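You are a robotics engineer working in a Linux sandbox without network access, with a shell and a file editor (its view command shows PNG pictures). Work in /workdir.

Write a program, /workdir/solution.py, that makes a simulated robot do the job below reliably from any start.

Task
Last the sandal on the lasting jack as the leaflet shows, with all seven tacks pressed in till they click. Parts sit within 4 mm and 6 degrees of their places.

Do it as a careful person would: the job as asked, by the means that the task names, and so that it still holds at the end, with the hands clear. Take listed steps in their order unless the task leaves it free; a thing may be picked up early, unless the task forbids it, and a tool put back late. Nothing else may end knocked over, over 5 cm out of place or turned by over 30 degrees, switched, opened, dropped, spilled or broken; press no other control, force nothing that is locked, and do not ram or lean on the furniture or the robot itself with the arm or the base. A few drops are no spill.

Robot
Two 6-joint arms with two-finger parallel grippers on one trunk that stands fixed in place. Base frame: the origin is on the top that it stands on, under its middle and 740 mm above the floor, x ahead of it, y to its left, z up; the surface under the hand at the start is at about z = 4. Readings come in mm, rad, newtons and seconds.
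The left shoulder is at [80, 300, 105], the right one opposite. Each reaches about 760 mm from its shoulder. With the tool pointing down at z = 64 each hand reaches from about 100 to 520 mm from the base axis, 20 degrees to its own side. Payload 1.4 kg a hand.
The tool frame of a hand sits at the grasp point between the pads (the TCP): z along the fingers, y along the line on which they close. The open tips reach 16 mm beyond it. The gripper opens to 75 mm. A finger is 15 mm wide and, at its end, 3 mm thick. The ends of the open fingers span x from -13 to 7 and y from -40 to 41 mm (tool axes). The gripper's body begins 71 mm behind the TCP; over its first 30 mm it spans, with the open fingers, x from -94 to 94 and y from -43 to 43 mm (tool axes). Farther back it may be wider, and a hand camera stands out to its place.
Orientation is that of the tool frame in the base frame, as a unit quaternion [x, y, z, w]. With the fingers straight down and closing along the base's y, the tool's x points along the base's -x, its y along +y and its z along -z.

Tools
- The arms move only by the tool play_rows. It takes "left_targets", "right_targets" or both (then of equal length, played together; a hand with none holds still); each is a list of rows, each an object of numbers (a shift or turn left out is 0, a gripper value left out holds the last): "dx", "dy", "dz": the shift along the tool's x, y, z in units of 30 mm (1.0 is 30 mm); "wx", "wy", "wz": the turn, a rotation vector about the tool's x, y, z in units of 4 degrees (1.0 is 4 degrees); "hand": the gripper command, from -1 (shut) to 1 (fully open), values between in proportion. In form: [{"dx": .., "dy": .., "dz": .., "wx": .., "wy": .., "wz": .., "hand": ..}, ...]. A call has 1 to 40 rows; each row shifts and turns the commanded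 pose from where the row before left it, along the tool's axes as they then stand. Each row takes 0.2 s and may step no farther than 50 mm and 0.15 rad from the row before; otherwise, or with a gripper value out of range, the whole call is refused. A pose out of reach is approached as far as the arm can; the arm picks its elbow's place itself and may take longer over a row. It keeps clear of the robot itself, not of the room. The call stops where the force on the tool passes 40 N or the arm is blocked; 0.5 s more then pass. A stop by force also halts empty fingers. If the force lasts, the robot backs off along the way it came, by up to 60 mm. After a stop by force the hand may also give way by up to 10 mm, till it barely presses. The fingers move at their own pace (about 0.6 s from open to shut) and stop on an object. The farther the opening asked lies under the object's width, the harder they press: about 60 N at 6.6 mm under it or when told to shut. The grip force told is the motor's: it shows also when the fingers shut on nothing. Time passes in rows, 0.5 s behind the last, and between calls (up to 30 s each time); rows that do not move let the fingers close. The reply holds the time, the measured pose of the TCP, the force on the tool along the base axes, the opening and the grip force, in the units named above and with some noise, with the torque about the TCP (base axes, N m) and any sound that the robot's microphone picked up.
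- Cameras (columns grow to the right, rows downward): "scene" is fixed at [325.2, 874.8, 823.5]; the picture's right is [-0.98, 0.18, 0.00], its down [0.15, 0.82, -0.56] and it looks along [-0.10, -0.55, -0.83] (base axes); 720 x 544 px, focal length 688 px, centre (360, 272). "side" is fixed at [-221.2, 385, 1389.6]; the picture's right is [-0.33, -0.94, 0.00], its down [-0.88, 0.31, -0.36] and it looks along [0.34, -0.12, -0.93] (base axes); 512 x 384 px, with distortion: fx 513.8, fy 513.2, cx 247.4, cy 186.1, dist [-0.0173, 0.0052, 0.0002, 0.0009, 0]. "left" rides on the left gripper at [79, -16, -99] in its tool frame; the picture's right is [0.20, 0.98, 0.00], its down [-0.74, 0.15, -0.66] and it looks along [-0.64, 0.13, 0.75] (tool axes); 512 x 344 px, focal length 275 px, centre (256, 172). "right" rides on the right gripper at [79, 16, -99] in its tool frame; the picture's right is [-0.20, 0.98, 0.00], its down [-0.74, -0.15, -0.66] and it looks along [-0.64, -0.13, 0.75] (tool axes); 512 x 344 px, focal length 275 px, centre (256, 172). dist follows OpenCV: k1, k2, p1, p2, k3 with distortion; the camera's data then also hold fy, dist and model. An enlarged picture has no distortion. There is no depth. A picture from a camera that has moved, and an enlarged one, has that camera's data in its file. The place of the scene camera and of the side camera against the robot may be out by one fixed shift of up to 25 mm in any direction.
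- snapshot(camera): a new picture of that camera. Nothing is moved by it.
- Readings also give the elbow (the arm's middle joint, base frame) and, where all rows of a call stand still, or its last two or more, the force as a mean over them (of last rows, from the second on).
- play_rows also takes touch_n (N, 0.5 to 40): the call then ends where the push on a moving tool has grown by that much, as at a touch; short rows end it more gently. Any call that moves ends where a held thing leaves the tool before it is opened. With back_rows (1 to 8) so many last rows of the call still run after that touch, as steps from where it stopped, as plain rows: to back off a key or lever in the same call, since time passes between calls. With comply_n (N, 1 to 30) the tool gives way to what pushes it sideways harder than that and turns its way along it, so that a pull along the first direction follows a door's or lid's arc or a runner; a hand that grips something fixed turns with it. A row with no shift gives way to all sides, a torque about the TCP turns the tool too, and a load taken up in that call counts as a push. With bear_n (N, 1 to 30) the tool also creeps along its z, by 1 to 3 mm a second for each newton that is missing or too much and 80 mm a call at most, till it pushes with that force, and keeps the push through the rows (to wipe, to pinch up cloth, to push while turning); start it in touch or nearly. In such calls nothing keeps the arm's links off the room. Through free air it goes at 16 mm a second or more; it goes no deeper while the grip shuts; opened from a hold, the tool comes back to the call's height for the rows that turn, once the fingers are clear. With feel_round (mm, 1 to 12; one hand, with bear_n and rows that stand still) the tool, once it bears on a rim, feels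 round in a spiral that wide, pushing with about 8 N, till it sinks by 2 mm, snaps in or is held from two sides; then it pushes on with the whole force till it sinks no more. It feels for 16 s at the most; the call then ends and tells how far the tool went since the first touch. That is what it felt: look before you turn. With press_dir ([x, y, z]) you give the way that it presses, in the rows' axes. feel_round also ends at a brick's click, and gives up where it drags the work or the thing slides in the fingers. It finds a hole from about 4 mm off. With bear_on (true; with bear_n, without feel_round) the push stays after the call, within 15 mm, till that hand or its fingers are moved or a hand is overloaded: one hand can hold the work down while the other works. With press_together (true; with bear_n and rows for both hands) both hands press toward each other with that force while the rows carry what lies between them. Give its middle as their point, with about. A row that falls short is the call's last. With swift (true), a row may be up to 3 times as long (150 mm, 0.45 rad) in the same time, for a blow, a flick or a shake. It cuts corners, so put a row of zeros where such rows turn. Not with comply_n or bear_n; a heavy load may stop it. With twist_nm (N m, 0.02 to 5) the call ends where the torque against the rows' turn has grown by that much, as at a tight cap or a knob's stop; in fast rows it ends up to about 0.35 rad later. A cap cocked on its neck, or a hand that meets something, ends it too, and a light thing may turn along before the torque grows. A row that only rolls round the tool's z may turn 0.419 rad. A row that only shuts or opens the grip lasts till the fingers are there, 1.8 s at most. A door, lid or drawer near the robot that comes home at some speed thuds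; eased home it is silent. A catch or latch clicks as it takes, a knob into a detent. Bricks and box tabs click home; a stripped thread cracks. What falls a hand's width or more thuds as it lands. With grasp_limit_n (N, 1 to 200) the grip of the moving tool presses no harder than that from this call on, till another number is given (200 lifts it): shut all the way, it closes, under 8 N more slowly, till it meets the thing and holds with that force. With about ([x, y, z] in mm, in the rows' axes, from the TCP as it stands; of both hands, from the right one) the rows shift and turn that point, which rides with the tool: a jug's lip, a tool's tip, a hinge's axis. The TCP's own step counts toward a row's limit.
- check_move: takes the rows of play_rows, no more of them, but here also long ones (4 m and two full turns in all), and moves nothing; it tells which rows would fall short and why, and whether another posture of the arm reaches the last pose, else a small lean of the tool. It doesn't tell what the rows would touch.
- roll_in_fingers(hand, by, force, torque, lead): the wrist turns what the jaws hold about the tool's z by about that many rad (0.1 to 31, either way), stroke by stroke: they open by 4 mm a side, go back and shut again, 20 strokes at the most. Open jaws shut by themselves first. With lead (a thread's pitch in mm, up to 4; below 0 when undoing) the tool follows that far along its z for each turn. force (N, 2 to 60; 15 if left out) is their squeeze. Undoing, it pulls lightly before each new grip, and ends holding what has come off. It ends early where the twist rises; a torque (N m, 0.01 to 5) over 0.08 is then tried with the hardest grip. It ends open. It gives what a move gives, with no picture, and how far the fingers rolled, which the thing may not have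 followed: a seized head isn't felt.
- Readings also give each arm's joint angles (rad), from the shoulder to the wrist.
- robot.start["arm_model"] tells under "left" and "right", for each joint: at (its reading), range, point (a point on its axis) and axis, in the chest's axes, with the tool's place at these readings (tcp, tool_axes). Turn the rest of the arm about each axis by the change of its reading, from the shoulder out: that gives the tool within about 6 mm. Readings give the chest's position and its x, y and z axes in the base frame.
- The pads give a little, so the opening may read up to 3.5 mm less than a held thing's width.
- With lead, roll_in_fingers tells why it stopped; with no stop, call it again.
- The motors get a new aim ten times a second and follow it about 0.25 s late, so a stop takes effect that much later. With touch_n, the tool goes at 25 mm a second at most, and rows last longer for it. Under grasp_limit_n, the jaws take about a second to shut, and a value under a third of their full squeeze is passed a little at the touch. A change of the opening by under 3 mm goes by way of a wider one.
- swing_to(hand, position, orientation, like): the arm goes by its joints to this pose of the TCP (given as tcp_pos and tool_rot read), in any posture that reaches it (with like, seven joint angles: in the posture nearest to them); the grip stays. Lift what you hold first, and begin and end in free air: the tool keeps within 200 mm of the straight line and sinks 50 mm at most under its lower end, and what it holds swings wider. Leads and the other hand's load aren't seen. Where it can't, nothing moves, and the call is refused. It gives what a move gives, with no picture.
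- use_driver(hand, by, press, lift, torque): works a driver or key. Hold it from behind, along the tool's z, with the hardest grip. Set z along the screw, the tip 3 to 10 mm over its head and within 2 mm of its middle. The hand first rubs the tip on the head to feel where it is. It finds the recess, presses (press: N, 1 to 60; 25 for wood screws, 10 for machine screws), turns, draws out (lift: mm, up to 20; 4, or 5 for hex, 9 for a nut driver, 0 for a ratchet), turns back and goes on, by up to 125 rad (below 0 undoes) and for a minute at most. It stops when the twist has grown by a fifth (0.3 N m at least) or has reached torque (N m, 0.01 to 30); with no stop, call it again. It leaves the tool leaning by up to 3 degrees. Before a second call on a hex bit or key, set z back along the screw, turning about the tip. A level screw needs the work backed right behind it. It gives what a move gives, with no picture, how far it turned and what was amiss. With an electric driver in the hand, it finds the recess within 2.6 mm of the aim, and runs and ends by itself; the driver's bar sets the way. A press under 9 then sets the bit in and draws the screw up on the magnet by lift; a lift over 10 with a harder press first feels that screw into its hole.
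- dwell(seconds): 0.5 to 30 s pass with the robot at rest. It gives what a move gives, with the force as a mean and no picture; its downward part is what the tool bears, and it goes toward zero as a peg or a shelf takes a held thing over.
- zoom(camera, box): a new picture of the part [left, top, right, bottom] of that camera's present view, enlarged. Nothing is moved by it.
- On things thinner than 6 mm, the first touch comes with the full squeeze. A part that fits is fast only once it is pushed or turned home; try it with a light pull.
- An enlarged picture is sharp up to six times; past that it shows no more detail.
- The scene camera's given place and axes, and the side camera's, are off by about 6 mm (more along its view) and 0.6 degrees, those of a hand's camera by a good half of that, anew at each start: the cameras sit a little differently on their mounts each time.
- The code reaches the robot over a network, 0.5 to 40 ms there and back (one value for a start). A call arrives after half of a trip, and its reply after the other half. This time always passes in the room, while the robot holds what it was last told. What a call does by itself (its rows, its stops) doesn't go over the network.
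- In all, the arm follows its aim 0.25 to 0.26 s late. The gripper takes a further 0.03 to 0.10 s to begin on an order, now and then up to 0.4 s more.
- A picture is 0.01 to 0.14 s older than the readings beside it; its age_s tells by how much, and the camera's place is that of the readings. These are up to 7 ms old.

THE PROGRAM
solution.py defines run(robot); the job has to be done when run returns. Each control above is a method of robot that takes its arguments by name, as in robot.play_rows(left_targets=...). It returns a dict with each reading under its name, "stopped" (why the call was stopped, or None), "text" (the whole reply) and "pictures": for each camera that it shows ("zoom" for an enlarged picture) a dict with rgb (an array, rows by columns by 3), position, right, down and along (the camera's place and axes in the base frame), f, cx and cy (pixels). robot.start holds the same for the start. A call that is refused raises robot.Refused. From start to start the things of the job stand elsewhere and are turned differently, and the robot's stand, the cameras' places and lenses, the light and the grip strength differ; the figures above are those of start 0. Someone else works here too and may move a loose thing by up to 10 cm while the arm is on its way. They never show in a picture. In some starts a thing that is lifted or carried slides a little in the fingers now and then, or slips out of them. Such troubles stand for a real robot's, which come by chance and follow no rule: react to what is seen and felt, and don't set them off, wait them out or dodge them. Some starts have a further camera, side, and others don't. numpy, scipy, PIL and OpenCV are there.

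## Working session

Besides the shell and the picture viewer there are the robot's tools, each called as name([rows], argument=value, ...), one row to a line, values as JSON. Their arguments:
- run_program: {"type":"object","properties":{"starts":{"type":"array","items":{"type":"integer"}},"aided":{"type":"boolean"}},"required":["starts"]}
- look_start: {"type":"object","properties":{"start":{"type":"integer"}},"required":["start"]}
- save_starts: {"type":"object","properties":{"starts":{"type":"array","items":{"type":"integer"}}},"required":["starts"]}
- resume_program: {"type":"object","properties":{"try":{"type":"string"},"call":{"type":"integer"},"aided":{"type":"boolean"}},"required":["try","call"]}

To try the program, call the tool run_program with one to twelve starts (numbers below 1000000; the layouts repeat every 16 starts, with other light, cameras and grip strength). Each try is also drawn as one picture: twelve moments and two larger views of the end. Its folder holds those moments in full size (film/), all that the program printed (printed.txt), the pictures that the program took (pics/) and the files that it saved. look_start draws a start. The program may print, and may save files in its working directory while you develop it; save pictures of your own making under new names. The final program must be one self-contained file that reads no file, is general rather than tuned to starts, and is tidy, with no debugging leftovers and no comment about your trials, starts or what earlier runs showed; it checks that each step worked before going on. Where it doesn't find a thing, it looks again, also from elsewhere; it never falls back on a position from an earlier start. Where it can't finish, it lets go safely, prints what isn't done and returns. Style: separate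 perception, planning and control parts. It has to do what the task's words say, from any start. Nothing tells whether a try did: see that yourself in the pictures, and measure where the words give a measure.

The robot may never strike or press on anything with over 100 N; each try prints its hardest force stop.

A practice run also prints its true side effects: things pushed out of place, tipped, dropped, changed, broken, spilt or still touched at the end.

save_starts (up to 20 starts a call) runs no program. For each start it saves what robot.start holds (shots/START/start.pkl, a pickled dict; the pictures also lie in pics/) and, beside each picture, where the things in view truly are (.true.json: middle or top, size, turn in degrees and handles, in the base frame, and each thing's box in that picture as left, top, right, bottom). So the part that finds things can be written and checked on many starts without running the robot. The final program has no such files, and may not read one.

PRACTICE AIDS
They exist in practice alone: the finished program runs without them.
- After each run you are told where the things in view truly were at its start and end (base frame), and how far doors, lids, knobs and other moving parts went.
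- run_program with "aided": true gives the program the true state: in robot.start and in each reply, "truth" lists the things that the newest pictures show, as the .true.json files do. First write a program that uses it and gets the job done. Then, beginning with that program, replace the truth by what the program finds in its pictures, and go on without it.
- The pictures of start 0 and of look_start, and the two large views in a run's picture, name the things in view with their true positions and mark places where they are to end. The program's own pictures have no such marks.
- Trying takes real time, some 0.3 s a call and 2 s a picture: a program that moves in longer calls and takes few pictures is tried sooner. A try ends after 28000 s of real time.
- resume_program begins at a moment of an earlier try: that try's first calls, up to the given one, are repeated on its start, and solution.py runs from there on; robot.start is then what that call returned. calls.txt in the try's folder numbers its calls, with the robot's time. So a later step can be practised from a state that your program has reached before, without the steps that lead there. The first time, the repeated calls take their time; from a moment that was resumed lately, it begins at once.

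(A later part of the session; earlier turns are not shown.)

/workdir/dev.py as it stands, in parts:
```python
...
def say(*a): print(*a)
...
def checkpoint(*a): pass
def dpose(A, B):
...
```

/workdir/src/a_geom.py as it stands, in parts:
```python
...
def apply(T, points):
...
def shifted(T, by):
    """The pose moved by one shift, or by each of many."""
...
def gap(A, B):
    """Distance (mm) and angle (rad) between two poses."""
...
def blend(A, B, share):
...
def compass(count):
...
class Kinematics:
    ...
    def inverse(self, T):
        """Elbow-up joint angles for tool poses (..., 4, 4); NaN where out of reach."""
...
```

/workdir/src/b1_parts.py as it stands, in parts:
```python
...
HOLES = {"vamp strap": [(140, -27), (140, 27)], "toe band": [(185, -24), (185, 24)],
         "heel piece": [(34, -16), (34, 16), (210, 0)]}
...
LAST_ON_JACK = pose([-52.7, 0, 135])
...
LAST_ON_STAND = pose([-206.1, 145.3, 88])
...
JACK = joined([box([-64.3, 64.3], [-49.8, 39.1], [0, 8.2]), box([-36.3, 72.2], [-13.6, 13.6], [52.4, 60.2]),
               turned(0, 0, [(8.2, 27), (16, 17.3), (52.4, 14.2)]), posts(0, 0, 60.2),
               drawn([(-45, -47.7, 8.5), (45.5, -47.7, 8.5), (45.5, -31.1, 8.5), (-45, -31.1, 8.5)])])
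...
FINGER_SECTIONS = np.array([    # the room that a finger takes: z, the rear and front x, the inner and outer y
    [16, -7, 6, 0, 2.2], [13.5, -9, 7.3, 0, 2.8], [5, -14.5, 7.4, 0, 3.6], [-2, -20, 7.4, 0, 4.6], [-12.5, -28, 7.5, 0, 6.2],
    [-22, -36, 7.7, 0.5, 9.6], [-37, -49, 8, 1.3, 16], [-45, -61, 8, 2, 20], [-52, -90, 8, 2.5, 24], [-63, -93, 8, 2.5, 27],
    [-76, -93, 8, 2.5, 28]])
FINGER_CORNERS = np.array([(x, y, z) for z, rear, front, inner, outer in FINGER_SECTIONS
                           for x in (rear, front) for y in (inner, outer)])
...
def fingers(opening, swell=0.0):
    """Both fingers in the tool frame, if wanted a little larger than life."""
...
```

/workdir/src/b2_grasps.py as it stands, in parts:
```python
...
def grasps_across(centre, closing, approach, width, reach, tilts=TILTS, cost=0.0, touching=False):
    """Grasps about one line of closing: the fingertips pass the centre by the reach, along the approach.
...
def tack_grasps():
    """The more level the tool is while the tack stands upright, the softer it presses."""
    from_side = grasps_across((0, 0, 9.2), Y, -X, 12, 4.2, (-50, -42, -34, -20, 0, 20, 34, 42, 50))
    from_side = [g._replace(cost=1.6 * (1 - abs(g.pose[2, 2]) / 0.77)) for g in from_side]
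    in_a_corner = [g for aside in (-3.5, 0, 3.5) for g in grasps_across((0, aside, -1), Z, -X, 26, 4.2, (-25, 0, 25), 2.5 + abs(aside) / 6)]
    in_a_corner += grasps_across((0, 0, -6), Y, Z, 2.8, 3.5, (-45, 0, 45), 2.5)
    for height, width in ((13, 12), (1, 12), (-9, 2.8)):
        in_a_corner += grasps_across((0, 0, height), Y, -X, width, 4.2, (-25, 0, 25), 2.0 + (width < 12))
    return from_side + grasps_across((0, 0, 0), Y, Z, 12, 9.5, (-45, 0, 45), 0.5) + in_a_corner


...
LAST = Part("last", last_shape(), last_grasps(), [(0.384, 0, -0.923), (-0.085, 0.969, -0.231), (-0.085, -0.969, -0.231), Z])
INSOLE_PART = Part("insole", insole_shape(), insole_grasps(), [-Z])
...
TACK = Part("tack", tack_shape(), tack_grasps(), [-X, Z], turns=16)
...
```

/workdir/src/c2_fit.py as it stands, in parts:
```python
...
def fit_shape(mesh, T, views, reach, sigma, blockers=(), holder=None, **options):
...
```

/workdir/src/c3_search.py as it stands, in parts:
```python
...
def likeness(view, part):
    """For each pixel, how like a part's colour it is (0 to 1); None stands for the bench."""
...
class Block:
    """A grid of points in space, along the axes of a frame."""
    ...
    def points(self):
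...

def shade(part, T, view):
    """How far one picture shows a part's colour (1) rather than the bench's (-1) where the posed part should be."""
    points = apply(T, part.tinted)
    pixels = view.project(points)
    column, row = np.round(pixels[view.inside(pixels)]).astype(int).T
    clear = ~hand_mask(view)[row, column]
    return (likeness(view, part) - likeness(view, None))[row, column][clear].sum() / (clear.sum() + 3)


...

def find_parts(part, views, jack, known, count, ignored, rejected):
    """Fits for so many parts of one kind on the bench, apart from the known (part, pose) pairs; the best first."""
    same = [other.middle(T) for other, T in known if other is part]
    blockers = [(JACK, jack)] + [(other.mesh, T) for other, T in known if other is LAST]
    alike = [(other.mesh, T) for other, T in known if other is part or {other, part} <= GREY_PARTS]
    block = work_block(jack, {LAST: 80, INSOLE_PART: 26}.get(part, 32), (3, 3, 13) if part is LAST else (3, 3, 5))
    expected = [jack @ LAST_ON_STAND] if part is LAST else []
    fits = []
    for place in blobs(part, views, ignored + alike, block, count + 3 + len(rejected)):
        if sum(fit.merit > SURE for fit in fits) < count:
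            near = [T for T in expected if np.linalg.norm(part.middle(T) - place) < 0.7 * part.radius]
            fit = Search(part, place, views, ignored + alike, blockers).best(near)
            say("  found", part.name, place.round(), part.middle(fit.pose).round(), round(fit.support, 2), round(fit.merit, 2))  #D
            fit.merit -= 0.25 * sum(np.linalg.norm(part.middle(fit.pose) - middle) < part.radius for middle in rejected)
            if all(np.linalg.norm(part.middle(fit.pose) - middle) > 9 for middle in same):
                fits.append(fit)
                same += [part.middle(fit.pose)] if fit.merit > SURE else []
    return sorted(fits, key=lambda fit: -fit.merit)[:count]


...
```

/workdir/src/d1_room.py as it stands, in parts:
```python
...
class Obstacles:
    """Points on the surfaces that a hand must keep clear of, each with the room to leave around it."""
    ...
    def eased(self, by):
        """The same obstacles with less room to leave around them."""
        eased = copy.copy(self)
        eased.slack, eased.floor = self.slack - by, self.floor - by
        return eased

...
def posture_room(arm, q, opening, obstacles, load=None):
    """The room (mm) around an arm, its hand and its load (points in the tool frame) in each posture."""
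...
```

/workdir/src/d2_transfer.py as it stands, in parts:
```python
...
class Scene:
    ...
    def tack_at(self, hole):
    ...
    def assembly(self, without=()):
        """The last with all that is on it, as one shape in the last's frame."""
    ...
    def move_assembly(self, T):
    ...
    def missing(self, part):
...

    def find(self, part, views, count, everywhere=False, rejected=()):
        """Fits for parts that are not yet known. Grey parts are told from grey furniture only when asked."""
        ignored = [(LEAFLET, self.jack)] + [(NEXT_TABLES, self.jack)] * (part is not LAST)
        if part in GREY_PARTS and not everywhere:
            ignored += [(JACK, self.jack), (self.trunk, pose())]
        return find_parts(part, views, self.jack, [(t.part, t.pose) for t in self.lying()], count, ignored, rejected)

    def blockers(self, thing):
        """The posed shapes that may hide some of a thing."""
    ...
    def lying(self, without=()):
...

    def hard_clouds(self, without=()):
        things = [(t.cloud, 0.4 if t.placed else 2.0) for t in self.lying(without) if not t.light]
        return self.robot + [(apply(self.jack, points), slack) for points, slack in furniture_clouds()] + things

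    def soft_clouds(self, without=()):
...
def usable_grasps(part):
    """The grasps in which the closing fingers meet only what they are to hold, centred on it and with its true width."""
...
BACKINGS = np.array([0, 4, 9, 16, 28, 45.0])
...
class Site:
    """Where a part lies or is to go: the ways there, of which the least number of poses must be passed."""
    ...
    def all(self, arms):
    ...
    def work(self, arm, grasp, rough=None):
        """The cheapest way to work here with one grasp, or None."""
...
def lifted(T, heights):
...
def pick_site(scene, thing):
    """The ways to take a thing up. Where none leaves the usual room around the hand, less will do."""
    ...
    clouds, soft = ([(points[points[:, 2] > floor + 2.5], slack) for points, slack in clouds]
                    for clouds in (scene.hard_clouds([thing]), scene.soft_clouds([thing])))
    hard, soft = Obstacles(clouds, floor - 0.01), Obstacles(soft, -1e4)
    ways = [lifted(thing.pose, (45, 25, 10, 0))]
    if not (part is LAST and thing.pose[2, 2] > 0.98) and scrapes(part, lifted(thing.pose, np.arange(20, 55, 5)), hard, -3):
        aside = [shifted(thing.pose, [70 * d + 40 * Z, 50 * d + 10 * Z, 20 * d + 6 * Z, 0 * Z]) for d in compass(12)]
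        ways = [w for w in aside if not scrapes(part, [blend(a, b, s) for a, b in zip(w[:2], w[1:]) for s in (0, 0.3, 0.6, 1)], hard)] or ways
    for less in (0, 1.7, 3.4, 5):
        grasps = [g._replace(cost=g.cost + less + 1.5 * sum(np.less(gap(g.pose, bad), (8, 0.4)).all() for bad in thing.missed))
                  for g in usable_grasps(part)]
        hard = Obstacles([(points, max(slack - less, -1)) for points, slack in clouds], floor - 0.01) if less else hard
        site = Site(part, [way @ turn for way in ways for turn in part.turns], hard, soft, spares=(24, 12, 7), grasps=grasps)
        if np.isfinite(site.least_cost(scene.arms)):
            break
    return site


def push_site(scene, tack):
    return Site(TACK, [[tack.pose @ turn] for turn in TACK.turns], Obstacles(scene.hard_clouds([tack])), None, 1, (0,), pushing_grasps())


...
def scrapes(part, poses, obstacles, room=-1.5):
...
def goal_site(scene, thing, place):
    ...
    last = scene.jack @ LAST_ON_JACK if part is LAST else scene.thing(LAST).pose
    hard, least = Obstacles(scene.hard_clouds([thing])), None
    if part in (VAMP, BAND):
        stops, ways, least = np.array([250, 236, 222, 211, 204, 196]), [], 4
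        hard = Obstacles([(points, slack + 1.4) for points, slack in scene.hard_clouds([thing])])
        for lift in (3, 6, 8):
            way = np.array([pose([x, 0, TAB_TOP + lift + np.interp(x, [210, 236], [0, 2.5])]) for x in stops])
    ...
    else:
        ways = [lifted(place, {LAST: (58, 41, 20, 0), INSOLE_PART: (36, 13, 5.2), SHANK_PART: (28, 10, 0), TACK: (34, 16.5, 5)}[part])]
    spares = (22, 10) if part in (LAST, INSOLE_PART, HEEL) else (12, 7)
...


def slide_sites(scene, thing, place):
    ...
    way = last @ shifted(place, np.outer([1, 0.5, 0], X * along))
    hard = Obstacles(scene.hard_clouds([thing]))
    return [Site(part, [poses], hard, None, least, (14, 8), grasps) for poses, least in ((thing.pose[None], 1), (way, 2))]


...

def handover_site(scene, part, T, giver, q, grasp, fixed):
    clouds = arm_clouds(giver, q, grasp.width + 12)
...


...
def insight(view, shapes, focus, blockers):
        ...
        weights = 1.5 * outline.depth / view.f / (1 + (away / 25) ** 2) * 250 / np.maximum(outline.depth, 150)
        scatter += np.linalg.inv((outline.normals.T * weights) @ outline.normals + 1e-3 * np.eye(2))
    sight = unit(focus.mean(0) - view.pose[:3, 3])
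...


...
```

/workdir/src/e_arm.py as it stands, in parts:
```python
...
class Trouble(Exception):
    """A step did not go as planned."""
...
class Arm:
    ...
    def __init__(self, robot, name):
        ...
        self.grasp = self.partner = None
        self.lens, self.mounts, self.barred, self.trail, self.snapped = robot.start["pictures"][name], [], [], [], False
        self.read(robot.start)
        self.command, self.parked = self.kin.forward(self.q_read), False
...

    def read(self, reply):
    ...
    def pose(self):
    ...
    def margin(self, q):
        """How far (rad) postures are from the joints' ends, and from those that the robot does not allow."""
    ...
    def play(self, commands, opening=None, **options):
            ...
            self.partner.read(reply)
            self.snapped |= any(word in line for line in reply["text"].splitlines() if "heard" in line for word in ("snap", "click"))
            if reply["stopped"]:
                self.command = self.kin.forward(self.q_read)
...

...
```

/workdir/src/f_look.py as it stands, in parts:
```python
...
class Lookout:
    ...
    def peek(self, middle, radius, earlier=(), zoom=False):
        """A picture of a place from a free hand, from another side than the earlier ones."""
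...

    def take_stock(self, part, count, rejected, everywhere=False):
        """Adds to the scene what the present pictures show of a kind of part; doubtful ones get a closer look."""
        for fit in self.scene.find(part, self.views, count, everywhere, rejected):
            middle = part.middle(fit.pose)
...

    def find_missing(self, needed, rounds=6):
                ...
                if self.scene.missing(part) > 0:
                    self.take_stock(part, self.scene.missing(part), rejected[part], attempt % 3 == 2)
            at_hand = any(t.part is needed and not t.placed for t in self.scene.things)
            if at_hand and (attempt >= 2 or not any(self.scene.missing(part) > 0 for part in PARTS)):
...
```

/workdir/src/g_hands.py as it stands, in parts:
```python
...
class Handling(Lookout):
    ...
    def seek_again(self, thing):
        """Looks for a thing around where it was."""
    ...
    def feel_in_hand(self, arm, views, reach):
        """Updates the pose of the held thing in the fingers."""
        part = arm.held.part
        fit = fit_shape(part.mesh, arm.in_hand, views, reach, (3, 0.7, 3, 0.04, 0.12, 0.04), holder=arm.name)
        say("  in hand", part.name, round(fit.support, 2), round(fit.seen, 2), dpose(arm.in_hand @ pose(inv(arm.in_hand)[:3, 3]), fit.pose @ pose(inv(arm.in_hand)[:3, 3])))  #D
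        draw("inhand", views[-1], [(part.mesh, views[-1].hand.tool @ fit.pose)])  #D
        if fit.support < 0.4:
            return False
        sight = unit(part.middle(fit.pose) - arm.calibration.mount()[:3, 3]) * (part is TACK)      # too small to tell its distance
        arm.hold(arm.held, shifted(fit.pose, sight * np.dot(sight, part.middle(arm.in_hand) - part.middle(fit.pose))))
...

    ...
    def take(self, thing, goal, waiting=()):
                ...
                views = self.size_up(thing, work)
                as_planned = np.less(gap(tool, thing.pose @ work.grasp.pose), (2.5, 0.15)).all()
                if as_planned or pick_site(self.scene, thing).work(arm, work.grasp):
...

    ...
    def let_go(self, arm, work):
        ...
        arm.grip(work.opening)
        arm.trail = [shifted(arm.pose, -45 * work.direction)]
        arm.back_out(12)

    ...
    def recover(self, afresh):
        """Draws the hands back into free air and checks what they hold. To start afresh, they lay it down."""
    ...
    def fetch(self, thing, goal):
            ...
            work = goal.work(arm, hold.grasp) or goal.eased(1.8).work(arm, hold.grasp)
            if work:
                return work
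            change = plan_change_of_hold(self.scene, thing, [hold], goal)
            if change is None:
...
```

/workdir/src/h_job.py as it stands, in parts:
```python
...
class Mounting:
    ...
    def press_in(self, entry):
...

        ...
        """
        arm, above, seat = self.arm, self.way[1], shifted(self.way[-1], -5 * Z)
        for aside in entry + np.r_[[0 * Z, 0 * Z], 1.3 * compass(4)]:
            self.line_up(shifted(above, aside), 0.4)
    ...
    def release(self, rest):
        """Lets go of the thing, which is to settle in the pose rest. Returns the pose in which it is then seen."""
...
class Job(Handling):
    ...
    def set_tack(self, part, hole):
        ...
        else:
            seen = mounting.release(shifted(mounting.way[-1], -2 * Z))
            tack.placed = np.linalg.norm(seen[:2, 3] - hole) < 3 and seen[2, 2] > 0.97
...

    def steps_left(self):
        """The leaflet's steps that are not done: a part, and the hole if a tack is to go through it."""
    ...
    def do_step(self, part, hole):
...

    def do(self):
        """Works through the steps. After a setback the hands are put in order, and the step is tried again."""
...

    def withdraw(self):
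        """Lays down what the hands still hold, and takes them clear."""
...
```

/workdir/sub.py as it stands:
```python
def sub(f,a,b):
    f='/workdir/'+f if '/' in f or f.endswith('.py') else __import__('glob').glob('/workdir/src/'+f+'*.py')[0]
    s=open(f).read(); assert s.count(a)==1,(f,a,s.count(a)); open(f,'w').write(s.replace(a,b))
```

```bash
cd /workdir; python - <<'E'
from sub import sub
# --- tacks
sub('b2_','''    """The more level the tool is while the tack stands upright, the softer it presses."""
    from_side = grasps_across((0, 0, 9.2), Y, -X, 12, 4.2, (-50, -42, -34, -20, 0, 20, 34, 42, 50))
    from_side = [g._replace(cost=1.6 * (1 - abs(g.pose[2, 2]) / 0.77)) for g in from_side]
''','''    """The fingertips stay just above the head's underside. A steep tool presses best, and a low camera sees the pin."""
    from_side = [g._replace(pose=shifted(g.pose, Z * (1.3 - apply(g.pose, FINGER_CORNERS[:8])[:, 2].min())),
                            cost=1.6 * (1 - abs(g.pose[2, 2]) / 0.77) + 0.8 * (g.pose[2, 0] > 0))
                 for g in grasps_across((0, 0, 9), Y, -X, 12, 4.2, (-50, -42, -34, -20, 0, 20, 34, 42, 50))]
''')
sub('d2_','TACK: (34, 16.5, 5)}','TACK: (34, 16.5, 2)}')
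sub('h_','shifted(self.way[-1], -5 * Z)','shifted(self.way[-1], -2 * Z)')
sub('h_','mounting.release(shifted(mounting.way[-1], -2 * Z))','mounting.release(shifted(mounting.way[-1], 1.5 * Z))')
sub('h_','entry + np.r_[[0 * Z, 0 * Z], 1.3 * compass(4)]','entry + np.r_[[0 * Z, 0 * Z], 1.8 * compass(4)]')
sub('d2_','[[tack.pose @ turn] for turn in TACK.turns], Obstacles(scene.hard_clouds([tack]))','(tack.pose @ TACK.turns)[:, None], Obstacles(scene.hard_clouds([tack], close=True))')
sub('d2_','''        scatter += np.linalg.inv((outline''','''        weights *= mesh is not TACK.mesh or outline.points[:, 2] < -0.5      # only its pin tells where a tack's tip is
        scatter += np.linalg.inv((outline''')
sub('g_','''        fit = fit_shape(part.mesh, arm.in_hand, views, reach, (3, 0.7, 3, 0.04, 0.12, 0.04), holder=arm.name)
''','''        turns = np.array([0.04, 0.12, 0.04]) * (0.001 if part is TACK else 1)
        fit = fit_shape(part.mesh, arm.in_hand, views, reach, (3, 0.7, 3, *turns), self.scene.blockers(arm.held), arm.name)
''')
sub('g_','''        if fit.support < 0.4:
            return False
        sight''','''        if fit.seen < 0.12 or fit.support < 0.4:
            return fit.seen < 0.12
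        sight''')
sub('g_','''"""Updates the pose of the held thing in the fingers."""''','''"""Updates the pose of the held thing in the fingers. Returns False if the pictures show that it is not there."""''')
# --- room around the assembly
sub('d2_','''    def hard_clouds(self, without=()):
        things = [(t.cloud, 0.4 if t.placed else 2.0) for t in self.lying(without) if not t.light]
''','''    def hard_clouds(self, without=(), close=False):
        """What a hand must not touch. Unless it works close to the sandal, it gives that a wide berth."""
        things = [(t.cloud, 2.0 if not t.placed else 0.4 if close else 9.0) for t in self.lying(without) if not t.light]
''')
sub('d2_','''(scene.hard_clouds([thing]), scene.soft_clouds([thing])))
    hard, soft =''','''(scene.hard_clouds([thing], close=lowest > 70), scene.soft_clouds([thing])))
    hard, soft =''')
sub('d2_','''    hard, least = Obstacles(scene.hard_clouds([thing])), None''','''    hard, least = Obstacles(scene.hard_clouds([thing], close=True)), None''')
sub('d2_','''        hard = Obstacles([(points, slack + 1.4) for points, slack in scene.hard_clouds([thing])])
''','''        hard = hard.eased(-1.4)
''')
sub('d1_','''        eased.slack, eased.floor = self.slack - by, self.floor - by
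''','''        eased.slack, eased.most_slack, eased.floor = self.slack - by, self.most_slack - by, self.floor - by
''')
sub('d2_','''    hard = Obstacles(scene.hard_clouds([thing]))
    return [Site(part, [poses]''','''    hard = Obstacles(scene.hard_clouds([thing], close=True))
    return [Site(part, [poses]''')
sub('d2_','''    ways = [lifted(thing.pose, (45, 25, 10, 0))]
    if not (part is LAST and thing.pose[2, 2] > 0.98) and scrapes(part, lifted(thing.pose, np.arange(20, 55, 5)), hard, -3):
        aside = [shifted(thing.pose, [70 * d + 40 * Z, 50 * d + 10 * Z, 20 * d + 6 * Z, 0 * Z]) for d in compass(12)]
        ways = [w for w in aside if not scrapes(part, [blend(a, b, s) for a, b in zip(w[:2], w[1:]) for s in (0, 0.3, 0.6, 1)], hard)] or ways
    for less in (0, 1.7, 3.4, 5):
''','''    up = [lifted(thing.pose, (45, 25, 10, 0))]
    aside = [shifted(thing.pose, [70 * d + 30 * Z, 50 * d + 12 * Z, 20 * d + 8 * Z, 0 * Z]) for d in compass(12)]

    def passable(way):
        return not scrapes(part, [blend(a, b, share) for a, b in zip(way[:2], way[1:]) for share in (0, 0.3, 0.6, 1)], hard)

    covered_over = not (part is LAST and thing.pose[2, 2] > 0.98) and scrapes(part, lifted(thing.pose, np.arange(20, 55, 5)), hard, -3)
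    for less, sideways in itertools.product((0, 1.7, 3.4, 5), (True,) if covered_over else (False, True)):
        ways = list(filter(passable, aside)) or up if sideways else up
''')
sub('d2_','''        site = Site(part, [way @ turn for way in ways for turn in part.turns], hard, soft, spares=(24, 12, 7), grasps=grasps)
''','''        turns = part.turns[::2] if sideways and part is TACK else part.turns
        site = Site(part, [way @ turn for way in ways for turn in turns], hard, soft, spares=(24, 12, 7), grasps=grasps)
''')
sub('g_','(2.5, 0.15)).all()','(2.5, 0.06)).all()')
# --- retreat
sub('d2_','''def handover_site(''','''def plan_retreat(scene, arm, direction):
    """The pose to which an open hand draws back: against the direction, unless another way has more room."""
    obstacles, choices = Obstacles(scene.hard_clouds(close=True) + scene.soft_clouds()), []
    for k, (share, way) in enumerate(itertools.product((1, 0.6), (direction, arm.pose[:3, 2], -Z))):
        tools = shifted(arm.pose, -share * BACKINGS[:, None] * way)
        q = arm.kin.inverse(tools)
        if arm.margin(q[1:]).min() > 0:
            room = posture_room(arm, q, arm.opening, obstacles)
            lack = np.minimum(room[0] + 0.1 * share * BACKINGS, 2.5) - room
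            choices.append((max(lack.max(), 1) + 0.1 * k + 1.0 * (way is not direction), tools[-1]))
    return min(choices, key=lambda choice: choice[0], default=(0, arm.pose))[1]


def handover_site(''')
sub('g_','''        arm.trail = [shifted(arm.pose, -45 * work.direction)]
''','''        arm.trail = [plan_retreat(self.scene, arm, work.direction)]
''')
# --- thud
sub('e_','''            self.snapped |= any(word in line for line in reply["text"].splitlines() if "heard" in line for word in ("snap", "click"))
''','''            heard = " ".join(line for line in reply["text"].splitlines() if "heard" in line)
            self.snapped |= "snap" in heard or "click" in heard
            self.thudded |= "thud" in heard
''')
sub('e_','''        self.lens, self.mounts, self.barred, self.trail, self.snapped = robot.start["pictures"][name], [], [], [], False
''','''        self.lens, self.mounts, self.barred, self.trail = robot.start["pictures"][name], [], [], []
        self.snapped = self.thudded = False     # what has been heard while this arm moved
''')
sub('c3_','''def shade(part, T, view):
    """How far one picture shows a part's colour (1) rather than the bench's (-1) where the posed part should be."""''','''def shade(part, T, view, rival=None):
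    """How far one picture shows a part's colour (1) rather than the bench's or a rival's (-1) where the part should be."""''')
sub('c3_','(likeness(view, part) - likeness(view, None))[row, column][clear]','(likeness(view, part) - likeness(view, rival))[row, column][clear]')
sub('c3_','''def find_parts(part, views, jack, known, count, ignored, rejected):
    """Fits for so many parts of one kind on the bench, apart from the known (part, pose) pairs; the best first."""''','''def find_parts(part, views, jack, known, count, ignored, rejected, on_sole=False):
    """Fits for so many parts of one kind on the bench or the sole, apart from the known (part, pose) pairs; the best first."""''')
sub('c3_','''    expected = [jack @ LAST_ON_STAND]''','''    block = Block(jack @ LAST_ON_JACK, (-15, -55, 3), (240, 55, 23), (3, 3, 5)) if on_sole else block
    expected = [jack @ LAST_ON_STAND]''')
sub('d2_','''    def find(self, part, views, count, everywhere=False, rejected=()):
        """Fits for parts that are not yet known. Grey parts are told from grey furniture only when asked."""''','''    def find(self, part, views, count, rejected, everywhere=False, on_sole=False):
        """Fits for parts that are not yet known. Grey parts are told from grey furniture only when asked."""''')
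sub('d2_','''for t in self.lying()], count, ignored, rejected)''','''for t in self.lying()], count, ignored, rejected, on_sole)''')
sub('f_','''    def take_stock(self, part, count, rejected, everywhere=False):''','''    def take_stock(self, part, rejected, **where):''')
sub('f_','''self.scene.find(part, self.views, count, everywhere, rejected):''','''self.scene.find(part, self.views, self.scene.missing(part), rejected, **where):''')
sub('f_','''                    self.take_stock(part, self.scene.missing(part), rejected[part], attempt % 3 == 2)
''','''                    self.take_stock(part, rejected[part], everywhere=attempt % 3 == 2)
                if self.scene.missing(part) > 0 and attempt % 3 == 1 and any(t.placed for t in self.scene.things):
                    self.view_sandal()
                    self.take_stock(part, rejected[part], on_sole=True)
''')
sub('f_','''    def take_stock(''','''    def view_sandal(self):
        middle = apply(self.scene.thing(LAST).pose, LAST.centre * [1, 1, 0])
        views = self.peek(middle, 75, zoom=True)
        return views + self.peek(middle, 75, views, zoom=True)

    def take_stock(''')
sub('h_','''    def steps_left(self):''','''    def audit(self):
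        """Looks whether all that was put in place is still there; what is not counts as loose or as lost."""
        last, views = self.scene.thing(LAST), self.view_sandal()
        if not views:
            return
        whole = max((fit_shape(self.scene.assembly(), last.pose, views, reach, (5, 5, 3, 0.02, 0.02, 0.04), [(JACK, self.scene.jack)])
                     for reach in (4, 10)), key=lambda fit: fit.support)
        say("  audit", round(whole.support, 2), dpose(last.pose, whole.pose))  #D
        if whole.support < 0.35:
            raise Trouble("the last is not where it was")
        self.scene.move_assembly(whole.pose)
        for thing in [t for t in self.scene.things if t.placed and t is not last]:
            part, before = thing.part, thing.pose
            tacked = any(hole in self.clicked for hole in HOLES.get(part.name, [])) or part is INSOLE_PART and self.clicked
            if tacked or part is TACK and any(self.scene.tack_at(hole) is thing for hole in self.clicked):
                continue
            fit = fit_shape(part.mesh, before, views, 3, (3, 3, 1.5, 0.02, 0.02, 0.05), self.scene.blockers(thing))
            colour = np.mean([shade(part, fit.pose, view, LAST) for view in views])
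            say("  audit", part.name, round(fit.support, 2), round(fit.seen, 2), round(colour, 2), dpose(before, fit.pose))  #D
            if fit.seen > 0.3 and (fit.support < 0.42 or colour < -0.1 or gap(before, fit.pose)[0] > 3):
                thing.placed = False
                self.seek_again(thing)

    def steps_left(self):''')
s=open('src/h_job.py').read()
a=s.index('    def do(self):'); b=s.index('    def withdraw(self):')
s=s[:a]+'''    def take_bearings(self, setbacks):
        """After a setback, or if something was heard to fall, puts the hands in order and checks the sandal."""
        if setbacks or any(arm.thudded for arm in self.arms):
            self.recover(afresh=setbacks > 1)
            for arm in self.arms:
                arm.thudded = False
            if any(thing.placed for thing in self.scene.things):
                self.audit()

    def do(self):
        """Works through the steps. After a setback a step is tried again."""
        tries, setbacks = collections.Counter(), []
        while self.steps_left():
            try:
                self.take_bearings(len(setbacks))
                step = self.steps_left()[0]
                self.tries = tries[step] = tries[step] + 1
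                if self.tries > self.MOST_TRIES:
                    break
                self.do_step(*step)
                setbacks = []
            except (Trouble, self.robot.Refused) as trouble:
                say("TROUBLE", trouble)  #D
                setbacks.append(trouble)
                if len(setbacks) > self.MOST_TRIES:
                    break
            checkpoint(self, "after step")  #D
        if self.steps_left():
            raise setbacks[-1] if setbacks else Trouble("a part does not come to its place")

'''+s[b:]
open('src/h_job.py','w').write(s)
sub('g_','''            if work:
                return work
''','''            if any(arm.thudded for arm in self.arms):
                raise Trouble("something has fallen")
            if work:
                return work
''')
E
grep -n "\.find(\|take_stock" *.py exp/*.py | grep -v "^solution" | head; python - <<'E'
from dev import *
for g in usable_grasps(TACK)[:18]:
    # pad contact along the axis
    z=np.arange(0,12.01,.25); p=apply(inv(g.pose),np.c_[0*z,0*z,z]); rear,front=(np.interp(-p[:,2],-FINGER_SECTIONS[:,0],FINGER_SECTIONS[:,k]) for k in(1,2))
    ok=(p[:,2]<15)&(p[:,0]>rear+2)&(p[:,0]<front)
    print(g.pose[2,:3].round(2),'cost %.2f'%g.cost,'contact',z[ok].min() if ok.any() else None,z[ok].max() if ok.any() else None)
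E
```

```text
t_a.py:9:        fits=job.scene.find(part,V,7 if part is TACK else 1); line+=' '+part.name[:4]
[ 0.64  0.   -0.77] cost 0.82 contact 7.5 12.0
[-0.64  0.   -0.77] cost 0.02 contact 7.5 12.0
[ 0.74  0.   -0.67] cost 1.02 contact 8.0 12.0
[-0.74  0.   -0.67] cost 0.22 contact 8.0 12.0
[ 0.83  0.   -0.56] cost 1.25 contact 8.0 12.0
[-0.83  0.   -0.56] cost 0.45 contact 7.75 12.0
[ 0.94  0.   -0.34] cost 1.70 contact 6.0 12.0
[-0.94  0.   -0.34] cost 0.90 contact 5.5 12.0
[1. 0. 0.] cost 2.41 contact 2.25 12.0
[-1.  0.  0.] cost 1.61 contact 1.5 12.0
[0.94 0.   0.34] cost 1.70 contact 0.75 12.0
[-0.94  0.    0.34] cost 0.90 contact 0.5 11.75
[0.83 0.   0.56] cost 1.25 contact 0.0 8.75
[-0.83  0.    0.56] cost 0.45 contact 0.0 8.0
[0.74 0.   0.67] cost 1.02 contact 0.0 7.5
[-0.74  0.    0.67] cost 0.22 contact 0.0 7.0
[0.64 0.   0.77] cost 0.82 contact 0.0 6.5
[-0.64  0.    0.77] cost 0.02 contact 0.0 6.25
```

```bash
cd /workdir; python - <<'E'
from dev import *
for g in grasps_across((0, 0, 9.2), Y, -X, 12, 4.2, (-50, -42, -34, -20, 0, 20, 34, 42, 50)):
    if g.pose[2,2]<-0.3: print(g.pose[2,:3].round(2),'tip low %.1f'%apply(g.pose,FINGER_CORNERS[:8])[:,2].min(),'tack in tool',inv(g.pose)[:3,3].round(1))
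E
for s in 2 4 11 14; do grep -a "PICK tack\|refit tack\|shut tack\|in hand tack\|pressed 4 " runs/043_start$s/log.txt | sed 's/ cpu *[0-9]*|/|/; s/  */ /g; s/\[ /[/g; s/ \]/]/g' | cut -c1-100 | grep -a -B5 "pressed 4" | grep -av "^--" | awk '{$2="";print}' | grep -a "refit\|shut\|in hand\|pressed" | head -20; echo; done | cut -c1-80
```

```text
[ 0.64  0.   -0.77] tip low -0.2 tack in tool [-2.4  0.  19.5]
[-0.64 -0.   -0.77] tip low 1.1 tack in tool [ 2.3 -0.  20.5]
[ 0.74  0.   -0.67] tip low -0.4 tack in tool [-3.7  0.  19.1]
[-0.74 -0.   -0.67] tip low 1.1 tack in tool [ 3.8 -0.  20.1]
[ 0.83  0.   -0.56] tip low -0.6 tack in tool [-5.   0.  18.3]
[-0.83 -0.   -0.56] tip low 1.3 tack in tool [ 5.3 -0.  19.3]
[ 0.94  0.   -0.34] tip low -0.9 tack in tool [-7.   0.  16.3]
[-0.94 -0.   -0.34] tip low 1.6 tack in tool [ 7.8 -0.  16.9]
232  refit tack 0.89 1.0 [-3. -0.5 -1.7] [-1.7 -3.1 -0.1] [-0.3 -0.4 0.4]
234  refit tack 0.87 2.0 [0.1 -0.1 -0.1] [-0.1 0.1 -0.1] [0. -0.5 0.5]
240  shut tack 10.3 56.4 for 11.9 [1. 1.2 0.3] [-0.2 0.4 -0.1]
242  in hand tack 0.8 0.65 [0.1 0.4 0.2] [0.3 -0.2 2.8]
257  pressed 4 [[-0.2 -0.1 6.1]] [0. -0.7 4.9] False
278  refit tack 0.89 1.0 [-0.7 0.6 -0.7] [-0.8 0.5 -0.8] [-0.9 -1.4 -0.3]
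280  refit tack 0.89 2.0 [-0. 0.3 0.1] [0.1 -0.1 -0.3] [0.1 0.2 -0.5]
284  shut tack 10.3 55.7 for 11.9 [0.7 -0.3 0.3] [-0.1 0. -0.2]
286  in hand tack 0.87 0.74 [-0.1 0.1 -0.7] [-0.3 0.2 -0.7]
299  pressed 4 [[0.7 -0.4 7.3]] [0. 0.8 2.9] False
388  refit tack 0.94 1.0 [-1.3 2.9 -2.6] [-2.6 -0.4 -3.1] [-0. -0.6 -0.]
390  refit tack 0.94 2.0 [0.6 0.5 1.6] [1.6 -0.7 -0.2] [-0. 0.3 -0.3]
396  shut tack 10.5 56.1 for 11.9 [-0.8 0.5 0.8] [-0.2 -0.2 -0.5]
398  in hand tack 0.94 0.5 [0.8 -0.7 -0.7] [1.4 -1.3 -0.1]
409  pressed 4 [[0.4 -0.4 5.9]] [0.6 -1.3 4.8] False

307  refit tack 0.84 1.0 [-1.7 0.9 -1.] [-1. 1.6 -1.2] [-0.4 0.7 0.2]
309  refit tack 0.83 2.0 [-0.2 -0.3 0.] [0. 0.3 0.3] [0.1 -0.3 0.3]
315  shut tack 10.5 53.2 for 11.9 [-0.2 -0.7 1.4] [-0.3 -1. -0.2]
317  in hand tack 0.84 0.8 [0.2 0.3 -0.2] [-1. -1.6 -0.5]
329  pressed 4 [[-0.5 -2.2 7.3]] [0.7 2. 3.8] False
339  refit tack 0.91 1.0 [0.8 -1.3 -0.1] [-0.1 -1.3 -0.8] [-0.2 -0.1 0.]
341  refit tack 0.93 2.0 [-0.1 1. -0.2] [-0.2 1. 0.1] [0. -0. 0.]
345  shut tack 10.5 52.6 for 11.9 [-0.5 0.3 0.1] [0.2 -0.3 0.1]
347  in hand tack 0.82 0.5 [2.1 0.5 -4.4] [-0.3 8.8 0.]
380  pressed 4 [[-0.9 -0.9 11.6]] [-0.2 1.1 6.3] False
398  pressed 4 [[-0.1 0.7 11.5]] [1.6 0. 6.1] False
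420  pressed 4 [[0.3 0.5 10.1]] [-0.8 -1.6 5.9] False
438  pressed 4 [[-0.3 1.9 11.4]] [-0.2 1. 4.2] False
462  in hand tack 0.92 0.5 [-0.7 0.1 -6.4] [-1.2 9.6 -0.7]
479  pressed 4 [[-0.1 0.1 12.6]] [-2. -0.3 4.8] False
488  pressed 4 [[-0.1 0.7 12.2]] [0.5 0.2 5.2] False
503  pressed 4 [[0.5 1.3 8.8]] [-2.2 0.6 3.2] False

315  refit tack 0.92 1.0 [0.6 -1.6 -1.3] [-1.3 -0.5 -1.7] [0.7 0.2 0.2]
318  refit tack 0.88 2.0 [-0.1 -0.9 0.4] [0.4 -0.6 -0.7] [-0.2 -0.2 0.9]
321  shut tack 10.8 51.0 for 11.9 [0.4 0.2 0.9] [-0.1 -0.1 0.3]
324  in hand tack 0.88 0.75 [-1.1 0.4 1.3] [0.4 -0.5 0.8]
350  pressed 4 [[-0.1 -0.6 6.3]] [0.9 2.7 3.6] False
360  refit tack 0.86 1.0 [-0.5 -0.3 1.3] [1.3 0.6 0.1] [-0.5 -0.2 0.2]
362  refit tack 0.86 2.0 [-0.1 -0.1 -0.7] [-0.7 0.1 0.1] [0.2 -0.2 1.]
366  shut tack 10.2 50.8 for 11.9 [-0.3 -0. 0.5] [0.3 0.3 -0.2]
368  in hand tack 0.9 0.77 [-1. 0.8 -0.3] [-0.4 0.2 2.]
381  pressed 4 [[0. 0.9 6.7]] [0.9 0.8 3.7] False
443  refit tack 0.96 1.0 [0. 0.4 0.3] [0.3 -0.2 -0.3] [-0.3 -0.6 -0.1]
446  refit tack 0.93 2.0 [-0.6 0.2 0.6] [0.6 0.4 -0.5] [0.2 0.1 -0.]
449  shut tack 10.2 50.9 for 11.9 [-0.1 0.2 0.9] [-0.2 -0. -0.2]
452  in hand tack 0.94 0.47 [0.7 -0.1 0.8] [0.2 -0.5 1.1]
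470  pressed 4 [[-1. -0.8 10.7]] [-0.6 -1.7 6.2] False
496  pressed 4 [[-0.6 -0.8 10.9]] [-2.6 -0.9 5.9] False
515  pressed 4 [[-0.8 -1.2 5.8]] [1.8 1.8 3.4] False

277  refit tack 0.93 1.0 [-0.9 0.8 -0.5] [-0.5 -1.1 0.2] [-0.6 -0.7 0.1]
279  refit tack 0.91 2.0 [0. 0.4 -0.3] [-0.3 -0.2 0.3] [0. -0.5 -0.1]
282  shut tack 10.6 51.2 for 11.9 [0.5 0.3 -0.2] [-0.1 0.7 0.1]
284  in hand tack 0.94 0.65 [0. -0.9 1.] [0.7 -1.5 -2.7]
294  pressed 4 [[-1.8 -1.4 6.1]] [0.2 -0.7 4.5] False
304  refit tack 0.94 1.0 [-1.2 -1.9 1.] [1. -1.1 -1.9] [-0.1 -0.7 0.1]
306  refit tack 0.93 2.0 [-0.2 -0.2 -0.] [-0. -0.2 -0.2] [-0.1 0.1 -0.2]
309  shut tack 10.5 50.7 for 11.9 [-0.2 -0.5 0.8] [0.5 -0.3 0.1]
311  in hand tack 0.91 0.56 [1.1 0.6 0.6] [-1.7 -0.8 0.5]
327  pressed 4 [[-0.4 0.9 6.1]] [0.8 -1.6 2.8] False
```

```bash
cd /workdir && ls && wc -l src/*.py
```

```text
build.py
cm15.pkl
dev.py
devscene.py
devwrap.py
exp
fitk.py
fitk2.py
lg
m2_fing.pkl
m2_heel.pkl
m2_ins.pkl
m2_last.pkl
m2_toe.pkl
m2_vamp.pkl
m_bench.py
m_fing.py
m_heel.py
m_ins.py
m_jack.py
m_last.pkl
m_last.py
m_last2.py
m_strap.py
m_strap2.py
m_tack.py
m_toe.pkl
m_vamp.pkl
mont.py
ov
pics
runs
sfm.py
shots
solution.py
src
start0
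sub.py
sv
t_a.py
t_cal.py
t_hard.py
t_hind.py
t_ident.py
t_press.py
t_search.py
t_tack.py
truth.py
   183 src/a_geom.py
    96 src/b0_mesh.py
   142 src/b1_parts.py
   151 src/b2_grasps.py
   287 src/c1_calib.py
   192 src/c2_fit.py
   282 src/c3_search.py
   198 src/d1_room.py
   622 src/d2_transfer.py
   292 src/e_arm.py
   131 src/f_look.py
   197 src/g_hands.py
   463 src/h_job.py
  3236 total
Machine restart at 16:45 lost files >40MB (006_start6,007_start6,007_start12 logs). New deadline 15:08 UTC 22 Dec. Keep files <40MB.
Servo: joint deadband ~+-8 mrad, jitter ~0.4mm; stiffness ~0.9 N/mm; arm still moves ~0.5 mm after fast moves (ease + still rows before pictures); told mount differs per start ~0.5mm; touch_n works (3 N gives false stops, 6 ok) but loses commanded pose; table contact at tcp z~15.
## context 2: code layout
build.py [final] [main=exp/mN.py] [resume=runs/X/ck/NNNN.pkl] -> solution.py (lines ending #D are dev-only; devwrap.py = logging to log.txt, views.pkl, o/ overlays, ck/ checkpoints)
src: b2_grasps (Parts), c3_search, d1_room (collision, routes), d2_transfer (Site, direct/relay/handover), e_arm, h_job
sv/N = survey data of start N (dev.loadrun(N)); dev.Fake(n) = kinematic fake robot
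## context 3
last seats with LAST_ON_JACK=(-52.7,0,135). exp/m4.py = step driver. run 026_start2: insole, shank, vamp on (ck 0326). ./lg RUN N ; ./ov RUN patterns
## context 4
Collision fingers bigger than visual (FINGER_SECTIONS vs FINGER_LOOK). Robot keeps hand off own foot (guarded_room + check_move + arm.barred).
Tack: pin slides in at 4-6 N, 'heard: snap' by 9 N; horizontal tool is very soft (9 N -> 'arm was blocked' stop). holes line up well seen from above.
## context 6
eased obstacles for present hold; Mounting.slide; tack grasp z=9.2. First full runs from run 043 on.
```

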